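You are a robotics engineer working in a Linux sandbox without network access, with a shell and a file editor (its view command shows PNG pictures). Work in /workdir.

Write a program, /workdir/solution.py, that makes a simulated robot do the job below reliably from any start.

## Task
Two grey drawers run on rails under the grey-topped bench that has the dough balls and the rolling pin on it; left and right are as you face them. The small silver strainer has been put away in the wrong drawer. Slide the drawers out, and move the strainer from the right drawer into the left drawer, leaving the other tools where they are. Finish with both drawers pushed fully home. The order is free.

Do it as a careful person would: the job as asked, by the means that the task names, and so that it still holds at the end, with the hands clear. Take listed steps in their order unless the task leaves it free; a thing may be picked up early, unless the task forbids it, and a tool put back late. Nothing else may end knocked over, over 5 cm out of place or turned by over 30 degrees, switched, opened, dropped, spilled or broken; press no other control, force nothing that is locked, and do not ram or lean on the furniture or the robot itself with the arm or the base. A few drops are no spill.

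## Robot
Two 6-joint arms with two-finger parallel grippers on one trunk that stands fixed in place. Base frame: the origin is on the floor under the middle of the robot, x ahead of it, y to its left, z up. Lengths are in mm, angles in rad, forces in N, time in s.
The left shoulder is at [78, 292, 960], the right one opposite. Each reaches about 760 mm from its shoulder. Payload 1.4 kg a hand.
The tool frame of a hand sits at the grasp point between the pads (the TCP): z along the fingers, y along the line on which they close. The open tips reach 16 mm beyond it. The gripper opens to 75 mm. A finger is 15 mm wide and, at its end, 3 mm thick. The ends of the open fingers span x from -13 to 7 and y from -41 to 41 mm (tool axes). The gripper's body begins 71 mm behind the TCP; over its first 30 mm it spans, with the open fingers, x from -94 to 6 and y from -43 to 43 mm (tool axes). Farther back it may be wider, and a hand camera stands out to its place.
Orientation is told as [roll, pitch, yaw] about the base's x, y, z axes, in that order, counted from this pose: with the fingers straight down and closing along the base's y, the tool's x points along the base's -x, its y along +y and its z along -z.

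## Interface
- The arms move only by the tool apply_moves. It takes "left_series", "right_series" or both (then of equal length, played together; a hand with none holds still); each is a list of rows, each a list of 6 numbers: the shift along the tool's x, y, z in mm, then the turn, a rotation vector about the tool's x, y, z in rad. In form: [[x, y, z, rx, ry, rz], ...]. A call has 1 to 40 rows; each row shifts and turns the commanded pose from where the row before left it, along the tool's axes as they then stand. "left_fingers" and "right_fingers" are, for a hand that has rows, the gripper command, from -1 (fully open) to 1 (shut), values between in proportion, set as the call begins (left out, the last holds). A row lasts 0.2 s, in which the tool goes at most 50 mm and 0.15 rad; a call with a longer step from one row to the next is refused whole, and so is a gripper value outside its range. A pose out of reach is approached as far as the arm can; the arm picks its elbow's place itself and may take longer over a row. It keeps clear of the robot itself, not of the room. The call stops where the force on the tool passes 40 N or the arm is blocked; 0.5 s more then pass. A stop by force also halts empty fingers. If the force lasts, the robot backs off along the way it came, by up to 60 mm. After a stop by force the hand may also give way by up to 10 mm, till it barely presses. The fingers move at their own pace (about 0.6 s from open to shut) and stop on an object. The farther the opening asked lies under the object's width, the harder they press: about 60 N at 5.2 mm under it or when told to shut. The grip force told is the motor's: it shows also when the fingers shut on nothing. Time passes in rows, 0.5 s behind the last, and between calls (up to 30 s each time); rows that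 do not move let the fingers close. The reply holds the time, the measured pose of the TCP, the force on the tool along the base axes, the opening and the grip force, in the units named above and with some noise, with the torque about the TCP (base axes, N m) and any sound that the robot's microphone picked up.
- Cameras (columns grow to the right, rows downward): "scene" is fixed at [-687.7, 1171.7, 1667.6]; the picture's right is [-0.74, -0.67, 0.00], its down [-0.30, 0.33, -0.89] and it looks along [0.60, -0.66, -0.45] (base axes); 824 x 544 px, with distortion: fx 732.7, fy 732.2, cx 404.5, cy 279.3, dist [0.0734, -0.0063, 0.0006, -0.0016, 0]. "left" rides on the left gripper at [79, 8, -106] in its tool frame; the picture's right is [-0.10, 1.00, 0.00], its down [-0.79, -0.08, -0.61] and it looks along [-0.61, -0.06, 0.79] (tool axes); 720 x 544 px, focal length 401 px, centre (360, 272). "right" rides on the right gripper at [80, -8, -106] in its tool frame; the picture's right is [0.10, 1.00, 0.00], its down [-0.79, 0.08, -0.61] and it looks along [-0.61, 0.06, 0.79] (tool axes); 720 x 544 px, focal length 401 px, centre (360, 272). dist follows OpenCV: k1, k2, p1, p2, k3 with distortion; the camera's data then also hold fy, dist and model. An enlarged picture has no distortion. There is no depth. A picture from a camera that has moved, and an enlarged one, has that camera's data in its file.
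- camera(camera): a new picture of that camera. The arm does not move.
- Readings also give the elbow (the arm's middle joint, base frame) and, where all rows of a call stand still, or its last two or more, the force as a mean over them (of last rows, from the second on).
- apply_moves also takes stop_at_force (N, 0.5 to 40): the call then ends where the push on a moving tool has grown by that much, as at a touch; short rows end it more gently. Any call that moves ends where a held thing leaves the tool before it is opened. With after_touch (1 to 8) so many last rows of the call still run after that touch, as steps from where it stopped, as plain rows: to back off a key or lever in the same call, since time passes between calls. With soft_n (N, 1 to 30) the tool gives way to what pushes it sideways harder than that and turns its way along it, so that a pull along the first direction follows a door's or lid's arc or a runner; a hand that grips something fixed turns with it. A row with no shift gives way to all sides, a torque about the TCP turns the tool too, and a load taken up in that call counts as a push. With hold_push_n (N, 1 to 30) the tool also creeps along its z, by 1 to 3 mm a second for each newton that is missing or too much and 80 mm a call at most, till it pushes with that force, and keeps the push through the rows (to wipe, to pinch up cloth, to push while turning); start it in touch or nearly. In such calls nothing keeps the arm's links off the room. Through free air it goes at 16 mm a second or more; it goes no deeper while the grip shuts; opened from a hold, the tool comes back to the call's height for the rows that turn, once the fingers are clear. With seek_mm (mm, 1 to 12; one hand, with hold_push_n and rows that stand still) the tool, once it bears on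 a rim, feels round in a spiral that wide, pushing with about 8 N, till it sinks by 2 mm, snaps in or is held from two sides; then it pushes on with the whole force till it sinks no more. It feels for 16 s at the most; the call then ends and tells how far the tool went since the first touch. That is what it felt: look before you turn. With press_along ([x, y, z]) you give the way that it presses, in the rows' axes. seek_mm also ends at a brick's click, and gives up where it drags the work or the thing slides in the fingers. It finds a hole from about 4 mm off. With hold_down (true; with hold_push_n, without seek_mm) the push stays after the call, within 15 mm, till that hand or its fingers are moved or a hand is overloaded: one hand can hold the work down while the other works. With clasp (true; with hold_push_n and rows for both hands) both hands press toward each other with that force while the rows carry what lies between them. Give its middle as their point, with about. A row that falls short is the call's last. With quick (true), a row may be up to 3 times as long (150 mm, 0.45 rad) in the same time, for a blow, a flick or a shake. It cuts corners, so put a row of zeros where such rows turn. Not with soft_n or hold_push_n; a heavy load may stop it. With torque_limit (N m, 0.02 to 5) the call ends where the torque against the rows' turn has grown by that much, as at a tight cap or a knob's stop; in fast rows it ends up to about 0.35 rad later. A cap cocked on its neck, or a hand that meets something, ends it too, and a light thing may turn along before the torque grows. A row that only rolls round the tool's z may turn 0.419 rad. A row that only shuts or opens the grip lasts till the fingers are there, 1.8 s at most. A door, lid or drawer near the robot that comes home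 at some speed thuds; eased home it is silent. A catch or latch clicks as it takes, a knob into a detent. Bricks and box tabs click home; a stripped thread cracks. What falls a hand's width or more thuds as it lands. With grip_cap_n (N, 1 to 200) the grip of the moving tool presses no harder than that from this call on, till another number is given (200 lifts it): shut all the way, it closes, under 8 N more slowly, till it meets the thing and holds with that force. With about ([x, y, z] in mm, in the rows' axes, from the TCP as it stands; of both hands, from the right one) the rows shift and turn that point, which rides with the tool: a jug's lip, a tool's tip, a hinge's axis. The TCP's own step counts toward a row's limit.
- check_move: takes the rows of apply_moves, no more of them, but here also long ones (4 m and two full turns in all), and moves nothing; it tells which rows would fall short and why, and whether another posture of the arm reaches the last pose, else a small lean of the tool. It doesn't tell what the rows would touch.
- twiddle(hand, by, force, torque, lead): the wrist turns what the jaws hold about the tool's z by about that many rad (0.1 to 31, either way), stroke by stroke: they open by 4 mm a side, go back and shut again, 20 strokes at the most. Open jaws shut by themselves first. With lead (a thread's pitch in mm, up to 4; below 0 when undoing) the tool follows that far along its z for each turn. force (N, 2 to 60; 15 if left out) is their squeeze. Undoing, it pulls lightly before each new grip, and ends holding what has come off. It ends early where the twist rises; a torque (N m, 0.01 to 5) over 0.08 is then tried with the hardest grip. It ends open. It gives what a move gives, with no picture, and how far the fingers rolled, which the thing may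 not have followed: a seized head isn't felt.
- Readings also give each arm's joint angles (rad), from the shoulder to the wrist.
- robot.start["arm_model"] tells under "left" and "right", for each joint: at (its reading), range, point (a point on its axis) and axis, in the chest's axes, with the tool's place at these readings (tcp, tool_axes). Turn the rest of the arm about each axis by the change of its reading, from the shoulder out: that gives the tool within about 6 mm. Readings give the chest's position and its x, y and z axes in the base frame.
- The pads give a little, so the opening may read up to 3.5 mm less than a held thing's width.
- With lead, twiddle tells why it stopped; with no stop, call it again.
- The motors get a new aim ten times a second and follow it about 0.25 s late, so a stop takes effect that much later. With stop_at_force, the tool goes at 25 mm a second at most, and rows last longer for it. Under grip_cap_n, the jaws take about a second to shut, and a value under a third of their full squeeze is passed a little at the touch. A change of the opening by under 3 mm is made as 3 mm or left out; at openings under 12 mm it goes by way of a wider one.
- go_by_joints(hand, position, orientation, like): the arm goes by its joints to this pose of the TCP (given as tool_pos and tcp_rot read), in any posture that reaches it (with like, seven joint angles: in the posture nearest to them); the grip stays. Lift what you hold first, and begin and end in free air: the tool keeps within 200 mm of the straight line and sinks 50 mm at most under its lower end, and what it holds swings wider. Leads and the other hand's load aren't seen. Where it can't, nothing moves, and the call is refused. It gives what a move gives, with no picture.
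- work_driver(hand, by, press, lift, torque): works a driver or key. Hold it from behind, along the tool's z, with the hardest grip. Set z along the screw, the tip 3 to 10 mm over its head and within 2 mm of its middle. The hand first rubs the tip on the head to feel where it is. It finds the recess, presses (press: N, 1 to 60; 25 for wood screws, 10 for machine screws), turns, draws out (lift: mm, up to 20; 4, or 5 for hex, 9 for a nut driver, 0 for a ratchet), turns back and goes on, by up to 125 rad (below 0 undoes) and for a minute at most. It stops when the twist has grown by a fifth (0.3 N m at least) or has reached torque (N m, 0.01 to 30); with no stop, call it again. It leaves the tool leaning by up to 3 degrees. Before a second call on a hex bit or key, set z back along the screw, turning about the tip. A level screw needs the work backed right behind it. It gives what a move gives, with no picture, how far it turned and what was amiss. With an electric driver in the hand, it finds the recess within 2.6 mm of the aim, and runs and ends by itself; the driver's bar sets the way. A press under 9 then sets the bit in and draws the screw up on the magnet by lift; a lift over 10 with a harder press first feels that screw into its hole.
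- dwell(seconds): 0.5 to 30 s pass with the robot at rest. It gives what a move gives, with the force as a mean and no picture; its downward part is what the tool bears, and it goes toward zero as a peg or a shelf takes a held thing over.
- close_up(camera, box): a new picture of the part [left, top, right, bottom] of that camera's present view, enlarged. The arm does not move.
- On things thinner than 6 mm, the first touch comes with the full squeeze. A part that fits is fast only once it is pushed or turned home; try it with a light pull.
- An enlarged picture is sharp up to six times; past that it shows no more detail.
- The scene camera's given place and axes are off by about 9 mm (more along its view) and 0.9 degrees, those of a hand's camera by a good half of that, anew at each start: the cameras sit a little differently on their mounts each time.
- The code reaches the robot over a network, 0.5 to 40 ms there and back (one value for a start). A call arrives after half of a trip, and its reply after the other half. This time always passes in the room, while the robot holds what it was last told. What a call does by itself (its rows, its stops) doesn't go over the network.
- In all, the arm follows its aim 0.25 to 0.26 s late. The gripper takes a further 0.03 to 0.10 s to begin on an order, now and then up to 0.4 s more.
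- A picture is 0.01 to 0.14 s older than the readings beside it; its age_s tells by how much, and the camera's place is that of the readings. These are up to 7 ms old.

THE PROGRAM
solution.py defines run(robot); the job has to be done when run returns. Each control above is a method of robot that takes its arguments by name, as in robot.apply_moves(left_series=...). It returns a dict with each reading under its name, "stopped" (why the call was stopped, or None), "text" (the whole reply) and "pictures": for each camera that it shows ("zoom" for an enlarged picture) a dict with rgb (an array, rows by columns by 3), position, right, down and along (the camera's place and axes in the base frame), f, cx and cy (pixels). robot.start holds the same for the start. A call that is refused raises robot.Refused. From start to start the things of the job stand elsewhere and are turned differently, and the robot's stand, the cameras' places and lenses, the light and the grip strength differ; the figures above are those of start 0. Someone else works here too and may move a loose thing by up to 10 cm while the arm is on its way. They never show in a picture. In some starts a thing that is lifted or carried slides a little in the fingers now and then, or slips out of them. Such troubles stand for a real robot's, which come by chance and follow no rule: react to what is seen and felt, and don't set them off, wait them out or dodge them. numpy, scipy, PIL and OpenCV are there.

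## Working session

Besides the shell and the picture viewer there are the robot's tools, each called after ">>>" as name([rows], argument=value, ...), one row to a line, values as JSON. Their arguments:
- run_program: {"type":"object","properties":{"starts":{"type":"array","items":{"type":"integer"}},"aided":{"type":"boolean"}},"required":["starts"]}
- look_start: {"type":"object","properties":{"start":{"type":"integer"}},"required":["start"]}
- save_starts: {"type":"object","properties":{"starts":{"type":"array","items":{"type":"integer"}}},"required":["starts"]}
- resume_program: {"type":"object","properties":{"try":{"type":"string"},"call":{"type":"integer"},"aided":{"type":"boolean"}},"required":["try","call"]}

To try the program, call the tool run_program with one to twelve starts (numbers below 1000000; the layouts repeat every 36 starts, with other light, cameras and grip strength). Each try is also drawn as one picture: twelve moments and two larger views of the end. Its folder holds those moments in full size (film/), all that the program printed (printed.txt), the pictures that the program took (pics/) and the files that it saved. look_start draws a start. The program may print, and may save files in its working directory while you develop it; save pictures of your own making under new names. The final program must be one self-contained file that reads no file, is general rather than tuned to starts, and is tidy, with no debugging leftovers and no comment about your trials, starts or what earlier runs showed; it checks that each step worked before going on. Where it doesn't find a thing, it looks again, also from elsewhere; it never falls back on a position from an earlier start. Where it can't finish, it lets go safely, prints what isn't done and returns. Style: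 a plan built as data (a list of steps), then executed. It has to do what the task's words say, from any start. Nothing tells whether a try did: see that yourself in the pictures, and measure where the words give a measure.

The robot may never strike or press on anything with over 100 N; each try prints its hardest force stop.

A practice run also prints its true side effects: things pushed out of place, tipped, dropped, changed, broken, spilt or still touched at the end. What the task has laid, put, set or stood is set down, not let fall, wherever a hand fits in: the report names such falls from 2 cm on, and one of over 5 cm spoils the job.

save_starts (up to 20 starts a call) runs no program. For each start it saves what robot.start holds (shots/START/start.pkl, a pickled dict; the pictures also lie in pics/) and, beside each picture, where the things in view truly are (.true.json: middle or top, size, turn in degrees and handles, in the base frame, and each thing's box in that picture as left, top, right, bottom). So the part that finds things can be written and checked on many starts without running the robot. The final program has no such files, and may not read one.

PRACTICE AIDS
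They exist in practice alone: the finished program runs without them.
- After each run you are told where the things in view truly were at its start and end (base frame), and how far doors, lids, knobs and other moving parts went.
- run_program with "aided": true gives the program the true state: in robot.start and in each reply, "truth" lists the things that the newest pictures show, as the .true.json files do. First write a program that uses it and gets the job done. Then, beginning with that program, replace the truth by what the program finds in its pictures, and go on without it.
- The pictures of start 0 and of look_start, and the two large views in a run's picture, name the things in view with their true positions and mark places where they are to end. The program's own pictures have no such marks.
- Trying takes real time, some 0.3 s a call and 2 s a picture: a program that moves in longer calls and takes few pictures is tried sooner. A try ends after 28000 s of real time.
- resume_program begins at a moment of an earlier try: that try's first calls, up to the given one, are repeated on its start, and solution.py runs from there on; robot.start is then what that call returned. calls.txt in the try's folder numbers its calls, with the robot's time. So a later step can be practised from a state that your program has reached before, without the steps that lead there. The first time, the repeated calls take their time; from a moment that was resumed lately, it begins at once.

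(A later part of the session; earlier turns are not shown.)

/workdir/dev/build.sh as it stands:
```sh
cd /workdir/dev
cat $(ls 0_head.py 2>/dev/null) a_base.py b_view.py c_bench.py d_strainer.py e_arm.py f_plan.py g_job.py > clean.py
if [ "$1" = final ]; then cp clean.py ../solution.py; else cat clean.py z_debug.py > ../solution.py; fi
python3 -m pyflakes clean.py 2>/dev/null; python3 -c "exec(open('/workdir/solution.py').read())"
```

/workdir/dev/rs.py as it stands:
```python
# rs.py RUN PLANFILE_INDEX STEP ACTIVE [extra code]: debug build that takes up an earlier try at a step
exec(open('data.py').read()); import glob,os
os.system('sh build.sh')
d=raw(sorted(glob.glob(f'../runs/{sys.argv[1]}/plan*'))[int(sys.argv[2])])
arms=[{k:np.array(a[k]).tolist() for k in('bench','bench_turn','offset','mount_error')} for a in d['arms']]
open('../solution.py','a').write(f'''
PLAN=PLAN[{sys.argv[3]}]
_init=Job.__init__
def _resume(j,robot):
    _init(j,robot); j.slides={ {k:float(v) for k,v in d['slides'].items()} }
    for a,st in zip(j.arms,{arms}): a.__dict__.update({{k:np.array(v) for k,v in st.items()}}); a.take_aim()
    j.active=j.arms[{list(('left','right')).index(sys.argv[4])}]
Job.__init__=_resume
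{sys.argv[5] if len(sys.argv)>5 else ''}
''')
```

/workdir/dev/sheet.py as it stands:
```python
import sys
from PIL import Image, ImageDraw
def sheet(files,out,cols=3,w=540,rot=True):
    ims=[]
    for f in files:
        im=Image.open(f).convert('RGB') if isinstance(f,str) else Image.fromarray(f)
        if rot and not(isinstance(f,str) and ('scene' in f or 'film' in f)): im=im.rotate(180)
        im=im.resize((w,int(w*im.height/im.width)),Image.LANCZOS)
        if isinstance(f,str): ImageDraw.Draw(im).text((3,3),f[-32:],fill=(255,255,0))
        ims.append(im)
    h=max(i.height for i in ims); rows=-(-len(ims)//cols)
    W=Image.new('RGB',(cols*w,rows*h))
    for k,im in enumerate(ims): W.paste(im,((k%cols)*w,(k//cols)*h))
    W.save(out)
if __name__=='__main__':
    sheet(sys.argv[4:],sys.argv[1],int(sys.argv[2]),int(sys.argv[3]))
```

```bash
cd /workdir/dev; cat g_job.py
```

```text
# ---------------------------------------------------------------------------------------------
# The job
# ---------------------------------------------------------------------------------------------

# Where a camera stands and what it aims at, in a drawer's frame, to see all that lies in it.
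STANDS = [((0, 0, 1080), (200, 0, FLOOR_Z)), ((20, 110, 1060), (170, 30, FLOOR_Z)),
          ((130, 0, 1080), (260, 0, FLOOR_Z)), ((20, -110, 1060), (170, -30, FLOOR_Z))]
MORE_STANDS = [((90, 130, 1020), (290, -40, FLOOR_Z)), ((70, 0, 1020), (330, 0, FLOOR_Z)),
               ((90, -130, 1020), (290, 40, FLOOR_Z))]

# How high the strainer's rim may lie: upright, face down, or on something.
RIM_HEIGHTS = FLOOR_Z + np.array([34, 4, 19, 48, 62, 76, 90])


def bench_from(sightings):
    """The bench's pose in the base frame, if two sightings from well apart agree on it."""
    for (_, *first), (_, *second) in itertools.combinations(sightings, 2):
        read, true = [second[k][:3, 3] - first[k][:3, 3] for k in (0, 1)]
        rotation = turn(np.arctan2(np.cross(true, read)[2], true[:2] @ read[:2]) * EZ)
        slant = turn_vector(first[0][:3, :3].T @ rotation @ first[1][:3, :3])
        agreed = np.linalg.norm(rotation @ true - read) < 22 and np.linalg.norm(slant) < 0.25
        if agreed and np.linalg.norm(read) > 150:
            middle = first[0][:3, 3] + read / 2 - rotation @ (first[1][:3, 3] + true / 2)
            return pose(rotation, middle * (1, 1, 0))
    return None


class Job:
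    """What the robot knows of the drawers, and the things that it can do with them."""

    def __init__(self, robot):
        self.arms = [Arm(robot, hand) for hand in SIDE]
        self.slides, self.doubt = dict(SHUT), dict(SHUT)
        self.active = None  # the arm that is not parked
        self.laid = False  # whether the strainer was last let go of as planned

    def look(self, arm):
        """Takes a picture, and corrects by it where the hand and the drawers are thought to be.
        Returns its view in the bench frame, or None if it doesn't show enough of the bench."""
        view = arm.take_view()
        tool_turn = square_up(view, (arm.pose @ view.mount)[:3, :3], 10) @ view.mount[:3, :3].T
        guess = pose(tool_turn, (np.linalg.inv(arm.bench) @ view.tool)[:3, 3]) @ view.mount
        fix = fit_edges(view, guess, self.slides, {name: self.doubt[name] + 6 for name in SIDE})
        if not fix.good:
            return None
        arm.learn(view.tool, fix.camera @ np.linalg.inv(view.mount))
        for name in SIDE:
            if fix.met[name] >= 25:
                self.slides[name], self.doubt[name] = fix.slides[name], 0.0
        return replace(view, camera=fix.camera)

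    def look_from(self, arm, stand):
        """Looks from this tool pose and, if the bench doesn't show there, from higher up."""
        self.travel(arm, stand)
        if self.look(arm):
            return True
        higher = shifted(stand, (-20, 0, 50))
        if hand_risk(arm, higher[None], arm.read("opening"), self.slides)[0] > 1:
            return False
        arm.go([higher])
        view = self.look(arm)
        arm.go([stand])
        return view is not None

    def travel(self, arm, goal):
        if self.active is not arm:
            self.park()
        self.active = arm
        arm.take_aim()
        arm.go(plan_travel(arm, goal, self.slides))

    def park(self):
        """Takes the hand that was last at work out of the way."""
        if self.active:
            self.travel(self.active, self.active.as_true(park_reading(self.active.hand)))
        self.active = None

    def note_mishap(self):
        """Has the next plans avoid the hand's present pose, and the next looks doubt the slides."""
        if self.active:
            self.active.mishaps.append(self.active.pose)
        self.doubt = {name: max(doubt, 10.0) for name, doubt in self.doubt.items()}

    def find_drawers(self):
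        """Learns where each camera sits on its hand, and looks for the bench from several places."""
        for arm in self.arms:
            arm.take_aim()
            raised = shifted(arm.reading, max(980 - arm.reading[2, 3], 0) * EZ)
            arm.go_as_read([raised, home_reading(arm.hand)])
            views = []
            for opening in (0, OPEN):
                arm.set_fingers(opening)
                views.append(arm.take_view())
            arm.mount_error = arm.mount_error + mount_error(views)
        sightings, bench = [], None
        for stand, arm in itertools.product([(0, 250), (35, 200), (-35, 200), (0, 450)], self.arms):
            if bench is None:
                arm.go_as_read([home_reading(arm.hand, *stand)])
                view = arm.take_view()
                fix = find_bench(view)
                if fix.share > 0.68 and min(fix.met["left"], fix.met["right"]) >= 20:
                    sightings.append((arm, view.tool, fix.camera @ np.linalg.inv(view.mount)))
                    bench = bench_from(sightings)
        if bench is None:
            raise Trouble("the two drawers were not seen")
        for arm in self.arms:
            arm.bench, arm.bench_turn = bench, bench[:3, :3]
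            arm.go_as_read([park_reading(arm.hand)])
        for arm, reading, true in sightings:
            arm.learn(reading, true)

    def stroke(self, name, arm, grip, end):
        """Takes a drawer by its handle and slides it toward an end. Tells whether it was felt to
        come home."""
        arm.set_fingers(BAR_OPENING)
        if not self.look_from(arm, backed(bar_grip(name, self.slides, grip), BAR_APPROACH)):
            raise Trouble(f"the {name} drawer's handle was not seen")
        held, outward = bar_grip(name, self.slides, grip), end > 0
        try:
            arm.follow([backed(held, 40), held])
            if not 7 < arm.set_fingers(0, grip_cap_n=200) < 17:
                raise Trouble(f"the {name} drawer's handle was missed")
            way = -EX if outward and end > self.slides[name] else EX
            stopped = arm.drag(way, abs(end - self.slides[name]), to_stop=not outward)
            self.slides[name], self.doubt[name] = float(np.clip(-arm.pose[0, 3], 0, TRAVEL)), 20.0
            home = stopped and self.slides[name] < 10
        finally:
            arm.set_fingers(24)
            arm.go([backed(arm.pose, BAR_APPROACH)], CREEP)
        self.look(arm)
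        return home

    def slide_out(self, name):
        for _ in range(4):
            before, plan = self.slides[name], plan_stroke(self.arms, name, TRAVEL, self.slides)
            if plan:
                self.stroke(name, *plan)
            if self.slides[name] < before + 15:
                break
        if self.slides[name] < 200:
            raise Trouble(f"the {name} drawer came out only {self.slides[name]:.0f} mm")

    def push_home(self, name):
        for _ in range(4):
            before = self.slides[name]
            plan = plan_stroke(self.arms, name, 0.0, {**self.slides, name: max(before, 1.0)})
            if plan and self.stroke(name, *plan) and self.slides[name] < 7:
                return
            if self.slides[name] > before - 15:
                break
        raise Trouble(f"the {name} drawer still stands out {self.slides[name]:.0f} mm")

    def view_drawer(self, name, stands):
        """Looks into a drawer from these stands, with the hand that reaches them best."""
        origin = drawer_origin(name, self.slides)
        plans = {arm: [plan_view(arm, origin + eye, origin + target, self.slides)
                       for eye, target in stands] for arm in self.arms}
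        arm = min(plans, key=lambda arm: sum(cost for cost, _ in plans[arm]) + 0.1 * (arm.hand != name))
        views = []
        for _, goal in plans[arm]:
            self.travel(arm, goal)
            if arm.read("opening") < OPEN - 2:
                arm.set_fingers(OPEN)
            views.append(self.look(arm))
        return [view for view in views if view]

    def survey(self, name):
        views = self.view_drawer(name, STANDS)
        if len(views) < 3:
            views += self.view_drawer(name, MORE_STANDS)
        if len(views) < 3:
            raise Trouble(f"the {name} drawer was not seen well")
        return views

    def spot_strainer(self, views, heights):
        """The strainer's pose, if the views of some drawers show it with its rim near these heights."""
        places = grid(np.arange(INSIDE_FRONT + 20, INSIDE_BACK - 30, 3), span(INSIDE_HALF + 10, 3), (0,))
        found = []
        for name, height in itertools.product(views, heights):
            origin = drawer_origin(name, self.slides) + height * EZ
            strainer = find_strainer(views[name], places + origin)
            found.append((certainty(views[name], strainer, self.slides), strainer))
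        best, strainer = max(found, key=lambda option: option[0])
        return strainer if best > 0.52 else None

    def search_strainer(self, views):
        """The strainer's pose in either drawer, however it lies. Adds views where it needs them."""
        for more_stands in (False, True):
            for name in SIDE if more_stands else ():
                views[name] += self.view_drawer(name, MORE_STANDS)
            for heights in (RIM_HEIGHTS[:2], RIM_HEIGHTS):
                strainer = self.spot_strainer(views, heights)
                if strainer is not None:
                    return strainer
        raise Trouble("the strainer was not seen")

    def is_put_away(self, strainer, ceiling):
        """Whether the strainer was set down inside the left drawer and lies below this height."""
        if strainer is None or not self.laid:
            return False
        centres = place(strainer, STRAINER_SPHERES[:, :3]) - drawer_origin("left", self.slides)
        inside = centres[:, 0].min() > INSIDE_FRONT - 8 and np.abs(centres[:, 1]).max() < INSIDE_HALF + 8
        return inside and (centres[:, 2] + STRAINER_SPHERES[:, 3]).max() < ceiling

    def move_strainer(self):
        """Takes the strainer over, and again if it doesn't come to lie well."""
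        for ceiling in (RIM_Z - 6, RIM_Z - 6, FRONT_TOP_Z - 4, FRONT_TOP_Z - 4):
            views = {"left": self.survey("left")}
            if self.laid and self.is_put_away(self.spot_strainer(views, RIM_HEIGHTS[:2]), ceiling):
                return
            views["right"] = self.survey("right")
            strainer = self.search_strainer(views)
            if self.is_put_away(strainer, ceiling):
                return
            clutter = [Clutter(views[name], name, self.slides, strainer) for name in SIDE]
            transfer = plan_transfer(self.arms, strainer, clutter[0].floor_seen, self.slides, clutter)
            self.take_over(strainer, transfer)
        raise Trouble("the strainer doesn't lie well")

    def take_over(self, strainer, transfer):
        """Picks the strainer up and sets it down. What the readings mean over its new place is
        learnt first, since the strainer will block the camera's view there."""
        arm, grasp, way_out, way_in = transfer.arm, transfer.grasp, transfer.way_out, transfer.way_in
        self.look_from(arm, way_in[-1])
        over_place = arm.reading, arm.pose
        self.look_from(arm, way_out[-1])
        arm.set_fingers(grasp.opening)
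        retreat = way_out[2:]
        try:
            arm.follow([way_out[2]])
            self.sight_strainer(arm, strainer)
            retreat, self.laid = way_out[1:], False
            arm.follow([way_out[1], shifted(way_out[0], -grasp.sink * EZ)])
            if not grasp.holds(arm.set_fingers(0, grip_cap_n=40)):
                raise Trouble("the strainer was missed")
            arm.take_aim()
            higher = (arm.pose[2, 3] - way_out[0][2, 3]) * EZ
            retreat = []
            self.carry(arm, grasp, way_out, [*transfer.carry, *way_in[-2:0:-1], shifted(way_in[0], higher)], over_place)
            retreat, self.laid = way_in[1:], True
        except Trouble:
            arm.mishaps.append(way_out[0])
            raise
        finally:
            arm.take_aim()
            arm.set_fingers(grasp.release)
            arm.follow(retreat or [shifted(arm.pose, max(way_out[-1][2, 3] - arm.pose[2, 3], 1) * EZ)], 20)

    def sight_strainer(self, arm, strainer):
        """Makes sure from close by that the strainer still lies there, and corrects by it where
        the hand is thought to be."""
        view = arm.take_view()
        view = replace(view, camera=arm.pose @ view.mount).shrunk(2)
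        seen = refind_strainer(view, strainer)
        shift, twist = strainer[:3, 3] - seen[:3, 3], turn_vector(seen[:3, :3] @ strainer[:3, :3].T)
        if certainty([view], seen, self.slides) < 0.4 or np.linalg.norm(shift) > 22 or abs(twist[2]) > 0.17:
            raise Trouble("the strainer is no longer where it was seen")
        arm.learn(view.tool, shifted(arm.pose, shift))

    def carry(self, arm, grasp, way_out, way_on, over_place):
        """Takes the held strainer through these poses, or else back to where it lay."""
        passed = [way_out[0]]
        try:
            for corner in [*way_out[1:], *way_on]:
                if corner is way_on[0]:
                    arm.learn(*over_place)
                arm.follow([corner], 12 if min(corner[2, 3], passed[-1][2, 3]) < way_out[-1][2, 3] - 30 else 30)
                if not grasp.holds(arm.read("opening")):
                    raise Trouble("the strainer slipped out")
                passed.append(corner)
        except Trouble:
            if grasp.holds(arm.set_fingers(0)):
                arm.follow(passed[::-1])
            raise


@dataclass
class Step:
    """What is to be done, the job's method that does it and checks it, and how often to try."""
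    what: str
    action: Callable
    arguments: tuple = ()
    tries: int = 3


PLAN = [
    Step("find the two drawers", Job.find_drawers, tries=2),
    Step("slide the right drawer out", Job.slide_out, ("right",)),
    Step("slide the left drawer out", Job.slide_out, ("left",)),
    Step("move the strainer into the left drawer", Job.move_strainer, tries=7),
    Step("push the left drawer home", Job.push_home, ("left",)),
    Step("push the right drawer home", Job.push_home, ("right",)),
    Step("take the hands clear", Job.park),
]


def run(robot):
    job = Job(robot)
    for number, step in enumerate(PLAN):
        for _ in range(step.tries):
            try:
                step.action(job, *step.arguments)
                break
            except (Trouble, robot.Refused) as trouble:
                print(f"Trying to {step.what}: {trouble}")
                job.note_mishap()
        else:
            with suppress(Trouble, robot.Refused):
                job.park()
            print("Not done: " + "; ".join(rest.what for rest in PLAN[number:]))
            return
    print("The strainer lies in the left drawer, and both drawers are home.")
```

```bash
cd /workdir/dev; cat z_debug.py; tail -15 ../solution.py; ls ../runs | tail -20
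```

```text
import pickle, time, traceback
np.set_printoptions(suppress=True, precision=1, linewidth=220)
_LOG=[]; _N=[0]; _JOB=[None]; _LAST={}
def log(*a):
    _LOG.append(' '.join(str(x) for x in a)); open('log.txt','w').write('\n'.join(_LOG)+'\n')
def _wrap(owner,name,after,before=None):
    old=getattr(owner,name) if not isinstance(owner,dict) else owner[name]
    def new(*a,**k):
        t=time.process_time()
        if before: before(*a,**k)
        try: r=old(*a,**k)
        except Trouble as e: log('TROUBLE in',name,e); raise
        after(r,time.process_time()-t,*a,**k); return r
    if isinstance(owner,dict): owner[name]=new
    else: setattr(owner,name,new)
def _rows(r,t,s,rows,aim,**o):
    e=s.reading; extra=[l for l in s.reply['text'].split('\n') if not l.startswith(('left_','right_','chest','head','clock','stops so')) and 'joints allow' not in l and l.strip()]
    log(' ',s.hand[0],s.reply['clock'],len(rows),s.pose[:3,3],'lag',e[:3,3]-s.aim[:3,3],np.degrees(turn_vector(e[:3,:3]@s.aim[:3,:3].T)),'F',np.array(s.read('wrist_force')),'op',s.read('opening'),s.read('grip_force'),*(['EXTRA',extra] if extra else []))
_wrap(Arm,'run_rows',_rows)
_wrap(Arm,'take_aim',lambda r,t,s:_rows(r,t,s,[],None))
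_wrap(Arm,'command',lambda r,t,s,*a,**k: r or log('  SHORT'))
_wrap(Arm,'follow',lambda r,t,s,path,*a,**k: log('  follow miss',s.pose[:3,3]-path[-1][:3,3]))
_wrap(Arm,'drag',lambda r,t,s,*a,**k: log('DRAG',a,k,'stopped',r,s.pose[:3,3]))
def _truth(v):
    tr={x['name']:x for x in v.rec['truth'] or []}
    return [[tr[n+' shaping bench drawer']['now'] for n in SIDE if n+' shaping bench drawer' in tr],*([tr['tea strainer'][k] for k in('centre','yaw','tilt','foot_top_z')] if 'tea strainer' in tr else [])]
def _take(self):
    r=self.robot.camera(camera=self.hand); p=r['pictures'][self.hand]
    v=view_of(p,self.reading,self.read('opening'),self.mount_error); _N[0]+=1; v.n=_N[0]
    v.rec=dict(p,tool=self.reading,opening=self.read('opening'),mount_error=self.mount_error,hand=self.hand,truth=r.get('truth'),clock=self.reply['clock'],bench=self.bench,guess=self.pose)
    if _JOB[0]: v.rec.update(slides0=dict(_JOB[0].slides),doubt0=dict(_JOB[0].doubt),slides=dict(_JOB[0].slides),camera=self.pose@v.mount)
    _LAST['view']=v; _save(v); return v
def _save(v):
    d=dict(v.rec); d['rgb']=cv2.imencode('.png',d['rgb'])[1]; pickle.dump(d,open('w%03d.pkl'%v.n,'wb'))
Arm.take_view=_take
def _look(r,t,j,arm):
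    v=_LAST['view']; fix=_LAST['fix']
    if r: r.n=v.n; v.rec.update(camera=r.camera)
    v.rec.update(slides=dict(j.slides),good=bool(r)); _save(v)
    d=np.linalg.inv(v.rec['guess'])@arm.pose
    log('LOOK',v.n,arm.hand,'good' if r else 'BAD',list(fix.met.values()),'%.2f'%fix.share,'corr',arm.pose[:3,3]-v.rec['guess'][:3,3],np.degrees(turn_vector(d[:3,:3])),'off',arm.offset,'slides',np.array(list(j.slides.values())),*_truth(v))
_wrap(Job,'look',_look)
_wrap(Job,'__init__',lambda r,t,j,*a:_JOB.__setitem__(0,j))
G=globals()
_wrap(G,'fit_edges',lambda f,t,*a:_LAST.__setitem__('fix',f))
_wrap(G,'find_bench',lambda f,t,v:log('FIND',v.n,f.met,'%.2f'%f.share))
_wrap(G,'bench_from',lambda b,t,s:b is not None and log('BENCH',b[:3,3],np.degrees(turn_vector(b[:3,:3]))))
_wrap(G,'mount_error',lambda e,t,v:log('MOUNT',e))
_wrap(G,'plan_stroke',lambda r,t,arms,name,goal,sl:log('STROKE',name,goal,r and (r[0].hand,r[1],float(r[2])),'%.1fs'%t))
def _yaw(S): return round(float(np.degrees(np.arctan2(S[1,0],S[0,0]))))
_wrap(G,'find_strainer',lambda r,t,views,*a:log('STRAINER',[v.n for v in views],r[:3,3],_yaw(r),r[2,:3]*57.3,hover(r),'%.2f %.2f'%(strainer_match(views,r),certainty(views,r,_JOB[0].slides)),'%.1fs'%t))
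def _peek(r,t,view,exp):
    v=_LAST['view']; v.rec.update(expected=exp,seen=r); _save(v)
    log('PEEK',v.n,r[:3,3]-exp[:3,3],np.degrees(turn_vector(r[:3,:3]@exp[:3,:3].T)),'%.2f %.2f'%(strainer_match([view],r),certainty([view],r,_JOB[0].slides)),*_truth(v))
_wrap(G,'refind_strainer',_peek)
def _transfer(r,t,arms,strainer,floor,slides,clutter,*a,**k):
    pickle.dump(dict(strainer=strainer,floor=floor,slides=dict(slides),clutter=[c.__dict__ for c in clutter],arms=[{k:v for k,v in x.__dict__.items() if k not in('robot','reply')} for x in arms]),open('plan%03d.pkl'%_N[0],'wb'))
    if r is None: return log('TRANSFER none')
    P=r.way_in[0]@np.linalg.inv(r.grasp.tool)
    log('TRANSFER %.2f'%r.cost,r.arm.hand,'width',r.grasp.width,r.grasp.tool[:3,3],'z',r.grasp.tool[:3,2]*10,'out',r.way_out[2][:3,3]-r.way_out[0][:3,3],'to',P[:3,3],_yaw(P),'in',r.way_in[2][:3,3]-r.way_in[0][:3,3],'%.1fs'%t)
_wrap(G,'plan_transfer',_transfer)
def _fingers(r,t,s,opening,**o):
    if _DEEP and (o.get('grip_cap_n')==40 or _LAST.get('held')):
        _LAST['held']=opening==0; v=s.take_view(); log('HAND',v.n,r,*_truth(v))
def _before(s,opening,**o):
    if _DEEP and opening>0 and _LAST.get('held'):
        v=s.take_view(); log('HELD',v.n,s.pose[:3,3],*_truth(v))
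_DEEP=True
_wrap(Arm,'set_fingers',_fingers,_before)
_run=run
def run(robot):
    try: _run(robot)
    except Exception: log(traceback.format_exc()); print(traceback.format_exc()[-600:])
    log('END')
_wrap(Arm,'set_fingers',_fingers,_before)
_run=run
def run(robot):
    try: _run(robot)
    except Exception: log(traceback.format_exc()); print(traceback.format_exc()[-600:])
    log('END')

PLAN=PLAN[3:4]
_init=Job.__init__
def _resume(j,robot):
    _init(j,robot); j.slides={'left': 258.7528365239495, 'right': 317.2520121551606}
    for a,st in zip(j.arms,[{'bench': [[0.7248656032020105, -0.6888903086084062, 0.0, 586.3966326353137], [0.6888903086084062, 0.7248656032020105, 0.0, 356.19900843601056], [0.0, 0.0, 0.9999999999999999, -0.0], [0.0, 0.0, 0.0, 1.0]], 'bench_turn': [[0.7000388061919823, -0.7139901900600174, -0.012793682947555675], [0.7140929466878942, 0.7000180684389629, 0.006779922535209485], [0.004115011045663553, -0.01388208763263174, 0.9998951716690383]], 'offset': [3.5212022730280523, 4.966843551583381, 0.9869789234081736], 'mount_error': [3.4, 2.3, -1.2000000000000002]}, {'bench': [[0.7248656032020105, -0.6888903086084062, 0.0, 586.3966326353137], [0.6888903086084062, 0.7248656032020105, 0.0, 356.19900843601056], [0.0, 0.0, 0.9999999999999999, -0.0], [0.0, 0.0, 0.0, 1.0]], 'bench_turn': [[0.6753330781798343, -0.7346604957390759, 0.06480115366693061], [0.7348073643522185, 0.6777725177298096, 0.026125686669272275], [-0.06311395099260306, 0.029972824535058857, 0.9975561432718931]], 'offset': [-0.026122824070853312, -5.122345067799586, -3.7395220518977794], 'mount_error': [-1.5, 2.6, -2.9]}]): a.__dict__.update({k:np.array(v) for k,v in st.items()}); a.take_aim()
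    j.active=j.arms[0]
Job.__init__=_resume
TIP_COST=9; PLAN[0].tries=2
009_start38
009_start43
009_start50
009_start54
010_start36
011_start103
011_start72
011_start73
011_start74
011_start75
011_start76
011_start79
011_start84
011_start92
011_start93
011_start95
011_start97
012_start95
013_start72
014_start74
```

>>> resume_program(try="011_start74", call=280, aided=true)

```text
start 74: the program ran to its end; ended at 359 s after 211 calls; force stops 0; side effects: none; picture: runs/015_start74/film.png
truly, at the start (base frame, mm): right shaping bench drawer middle [827.0, 360.0, 723.0], slid to 0.0 (shut 0.0, open 320.0); left shaping bench drawer middle [573.0, 615.0, 723.0], slid to 0.0 (shut 0.0, open 320.0); dough ball middle [721.0, 509.0, 899.0]; rolling pin middle [431.0, 686.0, 908.0], turned -45.0 degrees
truly, at the end (base frame, mm): right shaping bench drawer middle [601.0, 134.0, 723.0], slid to 320.0 (shut 0.0, open 320.0); left shaping bench drawer middle [388.0, 431.0, 723.0], slid to 260.8 (shut 0.0, open 320.0); tea strainer middle [378.0, 447.0, 700.0], turned 177.0 degrees; left shaping bench drawer inside top [446.0, 489.0, 696.0], turned -45.0 degrees; flour scoop middle [526.0, 409.0, 718.0], turned -138.0 degrees; whisk middle [496.0, 435.0, 723.0], turned -141.0 degrees; wooden spatula middle [376.0, 564.0, 702.0], turned -137.0 degrees; wooden spoon middle [617.0, 292.0, 704.0], turned -133.0 degrees; rolling pin middle [431.0, 686.0, 908.0], turned -45.0 degrees; dough ball middle [721.0, 509.0, 899.0]
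truly, parts that move: right shaping bench drawer slides from 0 (shut) to 320 (open) mm: 0 at the start, 0 to 320 on the way, 320 at the end; left shaping bench drawer slides from 0 (shut) to 320 (open) mm: 0 at the start, 0 to 260.9 on the way, 260.8 at the end
The strainer lies in the left drawer, and both drawers are home.
```

```bash
cd /workdir/runs/015_start74; grep -v "^  [lr] \|follow miss" log.txt | cut -c1-230; ls
```

```text
LOOK 1 left good [27, 0, 146] 0.81 corr [ 5.4 -5.7  0.6] [ 1.7  0.2 -0.2] off [-4.4  5.4  0.3] slides [259.3 317.3] [260.9, 320.0] [400.0, 335.0, 699.0] -33.0 166 [654.0, 743.0]
LOOK 2 left good [61, 4, 88] 0.72 corr [ 1.7 -2.6  0.5] [ 0.4 -0.2  0.1] off [-7.3  6.1 -0.2] slides [260.6 317.3] [260.9, 320.0] [400.0, 335.0, 699.0] -33.0 166 [654.0, 743.0]
LOOK 3 left good [0, 0, 139] 0.83 corr [-4.6 -0.2  1.4] [-0.3 -0.1 -0. ] off [-4.2  9.4 -1.6] slides [260.6 317.3] [260.9, 320.0] [400.0, 335.0, 699.0] -33.0 166 [654.0, 743.0]
LOOK 4 left good [76, 0, 112] 0.78 corr [-0.   4.9 -0.1] [-0.4 -0.2  0.1] off [-0.8  5.9 -1.5] slides [260.5 317.3] [260.9, 320.0] [400.0, 335.0, 699.0] -33.0 166 [654.0, 743.0]
LOOK 5 left good [35, 62, 118] 0.81 corr [-1.8  2.3 -2. ] [-1.1 -0.7  0.2] off [2.1 5.5 0.5] slides [258.8 317.2] [260.9, 320.0] [400.0, 335.0, 699.0] -33.0 166 [654.0, 743.0]
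LOOK 6 left good [35, 61, 80] 0.81 corr [-0.1 -1.5 -0.3] [ 0.4 -0.2  0.1] off [1.1 6.7 0.8] slides [259.3 316.8] [260.9, 320.0] [400.0, 335.0, 699.0] -33.0 166 [654.0, 743.0]
LOOK 7 left good [15, 8, 103] 0.78 corr [ 1.7 -1.3 -1.7] [-0.3  0.4 -0.1] off [-1.   6.4  2.5] slides [259.3 316.8] [260.9, 320.0] [400.0, 335.0, 699.0] -33.0 166 [654.0, 743.0]
LOOK 8 left good [19, 83, 68] 0.75 corr [-2.7  4.   1.7] [-0.2 -0.3  0.1] off [3.7 5.4 0.8] slides [259.3 316.9] [260.9, 320.0] [400.0, 335.0, 699.0] -33.0 166 [654.0, 743.0]
STRAINER [1, 2, 3, 4] [-147.6   62.5  728. ] -79 [ 11.5 -10.8  55.1] [-2.   1.6] 0.44 0.49 2.5s
STRAINER [1, 2, 3, 4] [-144.9   59.   698.1] -80 [  0.3  -0.1 -57.3] [ 0.4 -0. ] 0.58 0.65 2.5s
STRAINER [5, 6, 7, 8] [  63.6 -116.7  729.8] 127 [13.4 -0.1 55.7] [-0.2  0.1] 0.32 0.34 2.6s
STRAINER [5, 6, 7, 8] [ 101.1 -119.5  697.7] 64 [  0.   -0.7 -57.3] [-0.2  0.1] 0.31 0.33 2.5s
TRANSFER 3.60 left width 62 [  0.  -0. -26.] z [ 0.  0. 10.] out [ 0.  0. 40.] to [-126.3  244.   697.5] 140 in [ 0.  0. 70.] 2.4s
LOOK 9 left BAD [25, 0, 0] 0.46 corr [0. 0. 0.] [-0. -0. -0.] off [3.7 5.4 0.8] slides [259.3 316.9] [260.9, 320.0] [400.0, 335.0, 699.0] -33.0 166 [654.0, 743.0]
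LOOK 10 left good [39, 0, 18] 0.78 corr [5.1 1.2 1.9] [ 0.5 -2.4 -0.2] off [ 0.8  1.  -1.2] slides [263.2 316.9] [260.9, 320.0] [400.0, 335.0, 699.0] -33.0 166 [654.0, 743.0]
LOOK 11 left good [45, 0, 57] 0.70 corr [-2.2 -7.6  1.1] [-1.  -1.1  0.4] off [-2.8  8.  -2.3] slides [272.5 316.9] [260.9, 320.0] [400.0, 335.0, 699.0] -33.0 166 [654.0, 743.0]
PEEK 12 [1.1 3.6 2. ] [1.8 1.5 0.3] 0.48 0.59 [260.9, 320.0] [400.0, 335.0, 699.0] -33.0 166 [654.0, 743.0]
HAND 13 61.2 [260.9, 320.0] [401.0, 337.0, 699.0] -41.0 166 [654.0, 744.0]
HELD 14 [-121.9  245.3  726.9] [260.8, 320.0] [378.0, 447.0, 700.0] 177.0 165 [652.0, 747.0]
HAND 15 74.5 [260.8, 320.0] [378.0, 447.0, 700.0] 177.0 165 [652.0, 748.0]
LOOK 16 left good [34, 0, 115] 0.76 corr [ 0.1 -6.9 -1. ] [-0.8 -0.1  0.1] off [-4.1  5.9 -0.1] slides [275.5 316.9] [260.8, 320.0] [378.0, 447.0, 700.0] 177.0 165 [652.0, 748.0]
LOOK 17 left good [37, 6, 74] 0.57 corr [-0.5 -2.8  1.8] [ 0.1 -0.2 -0.2] off [-5.7  8.3 -1.9] slides [274.2 316.9] [260.8, 320.0] [378.0, 447.0, 700.0] 177.0 165 [652.0, 748.0]
LOOK 18 left good [0, 0, 138] 0.90 corr [-1.3 -0.2 -0. ] [ 0.  -0.1  0.3] off [-4.9  9.4 -1.9] slides [274.2 316.9] [260.8, 320.0] [378.0, 447.0, 700.0] 177.0 165 [652.0, 748.0]
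LOOK 19 left good [107, 0, 110] 0.89 corr [-2.3  3.8  0.7] [-0.5 -0.2  0.1] off [-0.5  8.2 -2.6] slides [261.9 316.9] [260.8, 320.0] [378.0, 447.0, 700.0] 177.0 165 [652.0, 748.0]
STRAINER [16, 17, 18, 19] [-124.9  228.6  728.3] 134 [12.7 -0.4 55.9] [-1.7  0.2] 0.54 0.58 2.7s
STRAINER [16, 17, 18, 19] [-120.   233.   705.6] 130 [  0.9  18.6 -54.2] [-2.5  4.1] 0.64 0.68 2.7s
END
calls.txt
film
film.png
log.txt
pics
plan008.pkl
printed.txt
solution.py
w001.pkl
w002.pkl
w003.pkl
w004.pkl
w005.pkl
w006.pkl
w007.pkl
w008.pkl
w009.pkl
w010.pkl
w011.pkl
w012.pkl
w013.pkl
w014.pkl
w015.pkl
w016.pkl
w017.pkl
w018.pkl
w019.pkl
```

```bash
cd /workdir/dev; cat wv.py; cat pl.py; python3 wv.py 015_start74:11,12,13,14,15,19
```

```text
import sys,pickle,cv2
from sheet import sheet
def load(run,n):
    d=pickle.load(open(f'/workdir/runs/{run}/w{n:03d}.pkl','rb')); d['rgb']=cv2.imdecode(d['rgb'],1); return d
if __name__=='__main__':
    ims=[]
    for a in sys.argv[1:]:
        run,ns=a.split(':')
        ims+=[load(run,int(n))['rgb'] for n in ns.split(',')]
    sheet(ims,'../pics/a.png',min(4,len(ims)) if len(ims)>6 else 3,480 if len(ims)>6 else 600)
exec(open('data.py').read()); exec(open('clean.py').read())
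class R: start={}
def load_plan(f):
    d=raw(f); arms=[]
    for a in d['arms']:
        x=Arm(R,a['hand']); x.__dict__.update(a); P=park_reading(x.hand); x.reply={x.hand+'_tcp_rot':[0,0,0],x.hand+'_tool_pos':P[:3,3],x.hand+'_opening':75}; arms.append(x)
    cl=[]
    for c in d['clutter']:
        x=Clutter.__new__(Clutter); x.__dict__.update(c); cl.append(x)
    return arms,d['strainer'],d['floor'],d['slides'],cl
def yaw(S): return round(float(np.degrees(np.arctan2(S[1,0],S[0,0]))))
def hmap(c):
    h=((c.distance==0)*np.arange(25)*4).max(2)
    return cv2.resize(cv2.applyColorMap((h*4).clip(0,255).astype(np.uint8),cv2.COLORMAP_TURBO)[::-1,::-1],(324,392),interpolation=0)
def load_view(run,n):
    d=raw(f'/workdir/runs/{run}/w{n:03d}.pkl'); d['rgb']=cv2.imdecode(d['rgb'],1)
    v=view_of(d,d['tool'],d['opening'],d['mount_error']); v.rgb=d['rgb']; v.rec=d; v.camera=d.get('camera'); v.slides=d.get('slides'); v.truth={t['name']:t for t in d['truth'] or []}; return v
def draw(im,v,pts,col=(255,255,0),cam=None):
    cv2.polylines(im,[v.pixels(v.camera if cam is None else cam,np.array(pts,float)).round().astype(np.int32)],False,col,1)
from sheet import sheet
def draw_strainer(im,v,S,col):
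    draw(im,v,place(S,circle(34,30)),col); draw(im,v,place(S,np.array([(-38,9,0),(-55,6,0),(-135,7.3,0),(-140,0,0),(-135,-7.3,0),(-55,-6,0),(-38,-9,0)])),col)
    draw(im,v,place(S,np.array([(37, 7, 0), (44, 6, 0), (46.5, 0, 0), (44, -6, 0), (37, -7, 0)])),col)
```

View /workdir/pics/a.png

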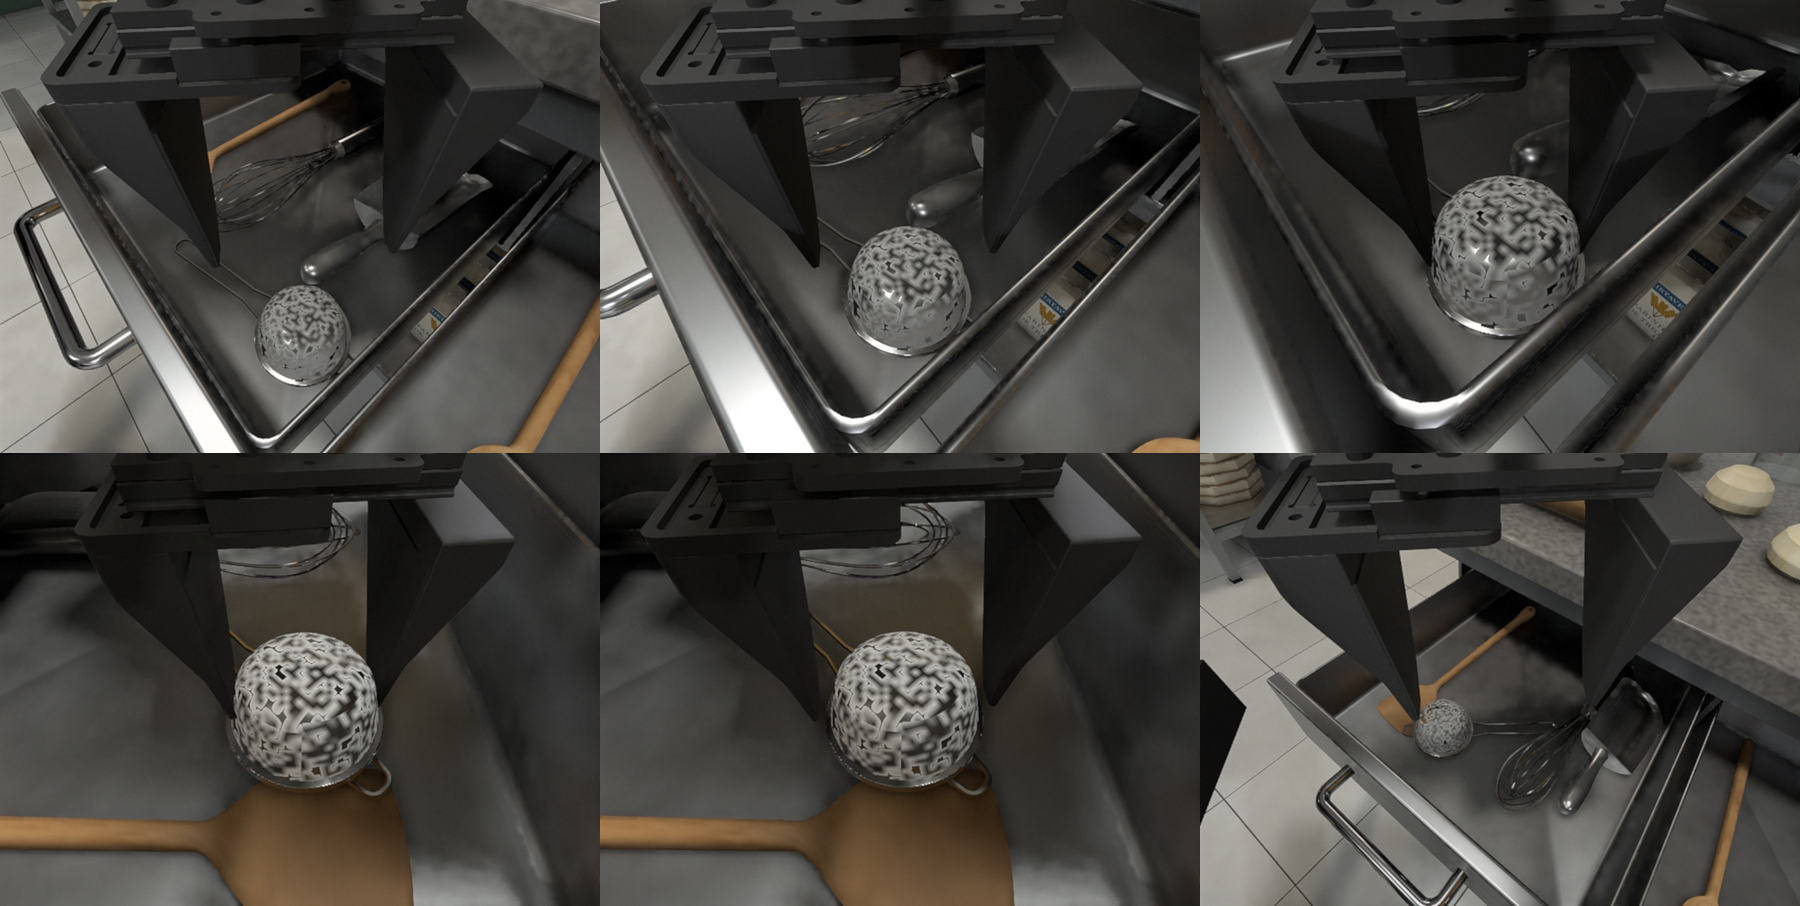

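```bash
cd /workdir/dev; python3 rs.py 011_start74 0 3:4 left 'DOME_COST=9; PLAN[0].tries=2'
```

```text
(no output)
```

>>> resume_program(try="011_start74", call=280, aided=true)

```text
start 74: the program ran to its end; ended at 455 s after 292 calls; force stops 0; side effects: none; picture: runs/016_start74/film.png
truly, at the start (base frame, mm): right shaping bench drawer middle [827.0, 360.0, 723.0], slid to 0.0 (shut 0.0, open 320.0); left shaping bench drawer middle [573.0, 615.0, 723.0], slid to 0.0 (shut 0.0, open 320.0); dough ball middle [721.0, 509.0, 899.0]; rolling pin middle [431.0, 686.0, 908.0], turned -45.0 degrees
truly, at the end (base frame, mm): right shaping bench drawer middle [601.0, 134.0, 723.0], slid to 320.0 (shut 0.0, open 320.0); left shaping bench drawer middle [388.0, 431.0, 723.0], slid to 260.8 (shut 0.0, open 320.0); tea strainer middle [309.0, 421.0, 703.0], turned 117.0 degrees; left shaping bench drawer inside top [446.0, 489.0, 696.0], turned -45.0 degrees; flour scoop middle [517.0, 420.0, 717.0], turned -139.0 degrees; whisk middle [447.0, 489.0, 723.0], turned -136.0 degrees; wooden spatula middle [374.0, 561.0, 702.0], turned -132.0 degrees; wooden spoon middle [617.0, 292.0, 704.0], turned -133.0 degrees; rolling pin middle [431.0, 686.0, 908.0], turned -45.0 degrees; dough ball middle [721.0, 509.0, 899.0]
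truly, parts that move: right shaping bench drawer slides from 0 (shut) to 320 (open) mm: 0 at the start, 0 to 320 on the way, 320 at the end; left shaping bench drawer slides from 0 (shut) to 320 (open) mm: 0 at the start, 0 to 260.9 on the way, 260.8 at the end
Trying to move the strainer into the left drawer: the left arm was stopped: stopped in row 2 (left hand): the held thing left the tool; the commanded pose is now the measured one
The strainer lies in the left drawer, and both drawers are home.
```

```bash
cd /workdir/runs/016_start74; grep -v "^  [lr] \|follow miss" log.txt | cut -c1-230 | sed -n 13,80p; grep -n "HAND 13" log.txt;  awk '/PEEK 12/,/TROUBLE/' log.txt | cut -c1-200
```

```text
TRANSFER 12.80 left width 62 [ -1.4  -2.4 -25.8] z [0.9 1.5 9.8] out [ 0.  0. 70.] to [-134.6  236.   697.5] 170 in [ 0.  0. 70.] 0.8s
LOOK 9 left BAD [35, 0, 0] 0.67 corr [0. 0. 0.] [-0. -0. -0.] off [ 1.5  3.  -0. ] slides [259.6 314.4] [260.9, 320.0] [400.0, 335.0, 699.0] -33.0 166 [654.0, 743.0]
LOOK 10 left BAD [33, 0, 4] 0.58 corr [0. 0. 0.] [ 0. -0.  0.] off [ 1.5  3.  -0. ] slides [259.6 314.4] [260.9, 320.0] [400.0, 335.0, 699.0] -33.0 166 [654.0, 743.0]
LOOK 11 left good [45, 0, 53] 0.87 corr [ 2.1 -6.2  0.5] [ 0.3  0.6 -0. ] off [-4.2  6.1 -0.5] slides [256.8 314.4] [260.9, 320.0] [400.0, 335.0, 699.0] -33.0 166 [654.0, 743.0]
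PEEK 12 [2.2 0.  3.7] [-1.5 -2.9  0.1] 0.66 0.66 [260.9, 320.0] [400.0, 335.0, 699.0] -33.0 166 [654.0, 743.0]
HAND 13 54.0 [260.8, 320.0] [401.0, 332.0, 699.0] -28.0 166 [654.0, 743.0]
TROUBLE in run_rows the left arm was stopped: stopped in row 2 (left hand): the held thing left the tool; the commanded pose is now the measured one
TROUBLE in command the left arm was stopped: stopped in row 2 (left hand): the held thing left the tool; the commanded pose is now the measured one
TROUBLE in follow the left arm was stopped: stopped in row 2 (left hand): the held thing left the tool; the commanded pose is now the measured one
HAND 14 0.0 [260.8, 320.0] [406.0, 330.0, 699.0] -19.0 166 [654.0, 743.0]
HELD 15 [-152.6   58.9  742.1] [260.8, 320.0] [406.0, 330.0, 699.0] -19.0 166 [654.0, 743.0]
HAND 16 74.1 [260.8, 320.0] [406.0, 330.0, 699.0] -19.0 166 [654.0, 743.0]
LOOK 17 left good [35, 0, 155] 0.86 corr [-0.2 -2.6  4.4] [ 0.9 -0.1 -0.1] off [-4.3  9.6 -1.3] slides [261.6 314.4] [260.8, 320.0] [406.0, 330.0, 699.0] -19.0 166 [654.0, 743.0]
LOOK 18 left good [67, 3, 79] 0.72 corr [ 4.5 -0.3 -1.2] [ 0.4 -0.1  0.1] off [-7.8  6.8 -0. ] slides [259.  314.4] [260.8, 320.0] [406.0, 330.0, 699.0] -19.0 166 [654.0, 743.0]
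LOOK 19 left good [0, 0, 144] 0.86 corr [-1.9 -0.5 -0.5] [-0.1 -0.1 -0.1] off [-6.7  8.5  0.5] slides [259.  314.4] [260.8, 320.0] [406.0, 330.0, 699.0] -19.0 166 [654.0, 743.0]
LOOK 20 left good [79, 0, 111] 0.79 corr [-2.8  5.5  1.8] [-0.5 -0.4  0.3] off [-0.9  6.4 -1.3] slides [260.5 314.4] [260.8, 320.0] [406.0, 330.0, 699.0] -19.0 166 [654.0, 743.0]
LOOK 21 left good [34, 55, 112] 0.77 corr [-2.5  2.8 -2. ] [-1.2 -0.7  0. ] off [2.8 6.1 0.6] slides [259.  317.5] [260.8, 320.0] [406.0, 330.0, 699.0] -19.0 166 [654.0, 743.0]
LOOK 22 left good [29, 58, 89] 0.81 corr [ 0.6 -1.4 -0. ] [ 0.5 -0.   0.1] off [1.4 6.6 0.7] slides [258.9 317. ] [260.8, 320.0] [406.0, 330.0, 699.0] -19.0 166 [654.0, 743.0]
LOOK 23 left good [14, 7, 105] 0.76 corr [-0.6  0.5  0.2] [-0.4  0.2 -0.1] off [2.3 6.7 0.4] slides [258.9 317. ] [260.8, 320.0] [406.0, 330.0, 699.0] -19.0 166 [654.0, 743.0]
LOOK 24 left good [17, 76, 62] 0.70 corr [4.8 1.9 0.3] [-0.1 -0.3  0.1] off [0.1 2.1 0.1] slides [258.9 311.9] [260.8, 320.0] [406.0, 330.0, 699.0] -19.0 166 [654.0, 743.0]
STRAINER [17, 18, 19, 20] [-138.5   60.2  728.2] -66 [12.7 10.1 55. ] [-1.8 -0.9] 0.41 0.47 2.7s
STRAINER [17, 18, 19, 20] [ 77.5  72.5 697.6] -4 [ -0.    0.3 -57.3] [-0.   0.1] 0.31 0.33 2.7s
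STRAINER [21, 22, 23, 24] [  65.8 -111.3  729.9] 119 [13.6 -0.1 55.7] [-0.1 -0.3] 0.33 0.34 2.7s
STRAINER [21, 22, 23, 24] [ 97.7 -43.2 699. ] -149 [  0.8   0.6 -57.3] [ 0.9 -0.5] 0.32 0.44 2.5s
STRAINER [17, 18, 19, 20] [-138.5   60.2  728.2] -66 [12.7 10.1 55. ] [-1.8 -0.9] 0.41 0.47 2.5s
STRAINER [17, 18, 19, 20] [ 77.5  72.5 697.6] -4 [ -0.    0.3 -57.3] [-0.   0.1] 0.31 0.33 2.5s
STRAINER [17, 18, 19, 20] [-131.6   53.5  700.9] -65 [  0.8   0.8 -57.3] [2.8 1.5] 0.52 0.58 2.5s
STRAINER [17, 18, 19, 20] [ 70.5 201.7 732.6] -126 [14.4 -0.9 55.5] [2.6 0.4] 0.26 0.31 2.5s
STRAINER [17, 18, 19, 20] [ 65.1 206.3 746.2] 20 [20.   0.4 53.7] [16.2  0.5] 0.34 0.36 2.6s
STRAINER [17, 18, 19, 20] [ 48.2 201.2 763.1] -88 [27.3 -0.5 50.4] [33.1 -0.1] 0.27 0.30 2.5s
STRAINER [17, 18, 19, 20] [ 29.5 175.8 781.7] -128 [22.4  1.1 52.7] [51.7 30.1] 0.30 0.33 2.6s
STRAINER [21, 22, 23, 24] [  65.8 -111.3  729.9] 119 [13.6 -0.1 55.7] [-0.1 -0.3] 0.33 0.34 2.5s
STRAINER [21, 22, 23, 24] [ 97.7 -43.2 699. ] -149 [  0.8   0.6 -57.3] [ 0.9 -0.5] 0.32 0.44 2.6s
STRAINER [21, 22, 23, 24] [  86.9 -114.7  703.1] 77 [  2.4  -6.1 -56.9] [ 1.9 -0.9] 0.33 0.34 2.6s
STRAINER [21, 22, 23, 24] [  61.4 -110.6  732.2] 122 [14.2 -0.7 55.5] [2.2 0.4] 0.32 0.33 2.6s
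STRAINER [21, 22, 23, 24] [  46.7 -101.7  749.2] 133 [19.8 -1.7 53.7] [19.2  3.9] 0.32 0.32 2.5s
STRAINER [21, 22, 23, 24] [ 23.5 -99.4 766.7] 133 [19.  -0.2 54.1] [36.7 23.5] 0.31 0.31 2.5s
STRAINER [21, 22, 23, 24] [  -7.3 -360.9  785.4] 21 [35.6 11.4 43.4] [55.4  1. ] 0.28 0.31 2.4s
TRANSFER 5.53 left width 14 [-57.4  -0.  -23.9] z [ 0.9  0.  10. ] out [ 0.  0. 40.] to [-133.9  284.   697.5] 70 in [ 0.  0. 40.] 2.0s
LOOK 25 left good [26, 0, 21] 0.82 corr [ 3.4 -7.  -0.6] [0.3 1.7 0.1] off [-7.1  4.8  0.7] slides [256.6 311.9] [260.8, 320.0] [406.0, 330.0, 699.0] -19.0 166 [654.0, 743.0]
LOOK 26 left good [21, 44, 26] 0.77 corr [-1.2  3.8  6.4] [-0.3  0.4 -0.3] off [-3.6  2.8 -5.7] slides [256.6 318.7] [260.8, 320.0] [406.0, 330.0, 699.0] -19.0 166 [654.0, 743.0]
PEEK 27 [ 3.  -3.  -8.5] [ 1.3  1.9 -1.5] 0.46 0.91 [260.8, 320.0] [406.0, 330.0, 699.0] -19.0 166 [654.0, 743.0]
HAND 28 17.5 [260.8, 320.0] [404.0, 326.0, 700.0] -17.0 167 [655.0, 745.0]
HELD 29 [-153.9  230.3  727.5] [260.8, 320.0] [309.0, 421.0, 713.0] 114.0 167 [668.0, 758.0]
HAND 30 25.8 [260.8, 320.0] [309.0, 421.0, 703.0] 117.0 163 [653.0, 753.0]
LOOK 31 left good [39, 0, 147] 0.85 corr [-3.1  0.8  1. ] [-0.2 -0.2 -0.3] off [-4.3  6.3 -0.2] slides [260.1 318.7] [260.8, 320.0] [309.0, 421.0, 703.0] 117.0 163 [653.0, 753.0]
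LOOK 32 left good [62, 3, 79] 0.70 corr [ 2.4 -2.5 -0.3] [ 0.4 -0.2  0.1] off [-7.8  6.5  0. ] slides [259.1 318.7] [260.8, 320.0] [309.0, 421.0, 703.0] 117.0 163 [653.0, 753.0]
LOOK 33 left good [0, 0, 142] 0.84 corr [-4.5  0.7  1.5] [-0.2  0.   0.1] off [-4.   9.1 -1.5] slides [259.1 318.7] [260.8, 320.0] [309.0, 421.0, 703.0] 117.0 163 [653.0, 753.0]
LOOK 34 left good [79, 0, 115] 0.81 corr [-0.2  4.6 -0.3] [-0.5 -0.4  0. ] off [-0.8  5.9 -1.2] slides [260.5 318.7] [260.8, 320.0] [309.0, 421.0, 703.0] 117.0 163 [653.0, 753.0]
STRAINER [31, 32, 33, 34] [-147.1  272.8  729.1] 74 [13.1 -0.  55.8] [-0.9  0.2] 0.48 0.58 2.9s
STRAINER [31, 32, 33, 34] [-136.6  274.1  699.1] 69 [  0.6   1.  -57.3] [0.9 0. ] 0.54 0.63 2.9s
END
58:HAND 13 54.0 [260.8, 320.0] [401.0, 332.0, 699.0] -28.0 166 [654.0, 743.0]
PEEK 12 [2.2 0.  3.7] [-1.5 -2.9  0.1] 0.66 0.66 [260.9, 320.0] [400.0, 335.0, 699.0] -33.0 166 [654.0, 743.0]
  l 281.9 2 [-152.1   59.8  787.3] lag [ 2.  -1.7  4.7] [-0.2 -0.3 -0.2] F [ 1.2 -0.4  2.3] op 74.5 0.1
  l 282.8 2 [-150.4   59.   776. ] lag [ 2.9 -2.3  4.6] [-0.3 -0.5 -0.2] F [0.8 0.3 2.7] op 74.5 0.1
  l 283.7 2 [-150.2   60.1  765.7] lag [ 2.8 -1.9  4.3] [-0.2 -0.3 -0. ] F [-0.3 -1.4  1.8] op 74.5 0.0
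  l 284.6 2 [-150.9   60.5  755.6] lag [ 2.2 -1.9  4. ] [-0.2 -0.3 -0. ] F [-2.8 -1.2  3.3] op 74.5 0.1
  l 285.6 2 [-150.    60.   746.3] lag [ 2.9 -1.6  4.3] [-0.1 -0.4 -0.2] F [ 1.4 -0.7  1.3] op 74.5 0.0
  l 286.5 2 [-149.2   59.3  737.1] lag [ 4.3 -1.5  5. ] [-0.1 -0.6 -0.2] F [1.4 0.2 0.9] op 74.5 0.0
  l 287.4 2 [-150.7   60.5  726.2] lag [ 3.3 -1.5  4.3] [-0.1 -0.5 -0.2] F [0.1 0.7 2.8] op 74.5 0.0
  follow miss [-0.2  0.3 -0.4]
  l 289.8 4 [-149.6   58.   731. ] lag [ 5.8 -2.5  9.1] [-0.5 -1.1 -0.4] F [-0.2  0.5  6.3] op 54.0 30.8
HAND 13 54.0 [260.8, 320.0] [401.0, 332.0, 699.0] -28.0 166 [654.0, 743.0]
  l 291.1 0 [-150.    57.7  732.9] lag [ 0.  -0.5  1.9] [-0.2 -0.  -0.3] F [-0.3 -0.3  2.8] op 52.8 31.3
  l 293.3 0 [-152.9   58.7  742.1] lag [-0.1 -0.3  0.1] [-0.1  0.   0. ] F [ 2.1  0.4 -0.1] op 0.0 0.1
TROUBLE in run_rows the left arm was stopped: stopped in row 2 (left hand): the held thing left the tool; the commanded pose is now the measured one
```

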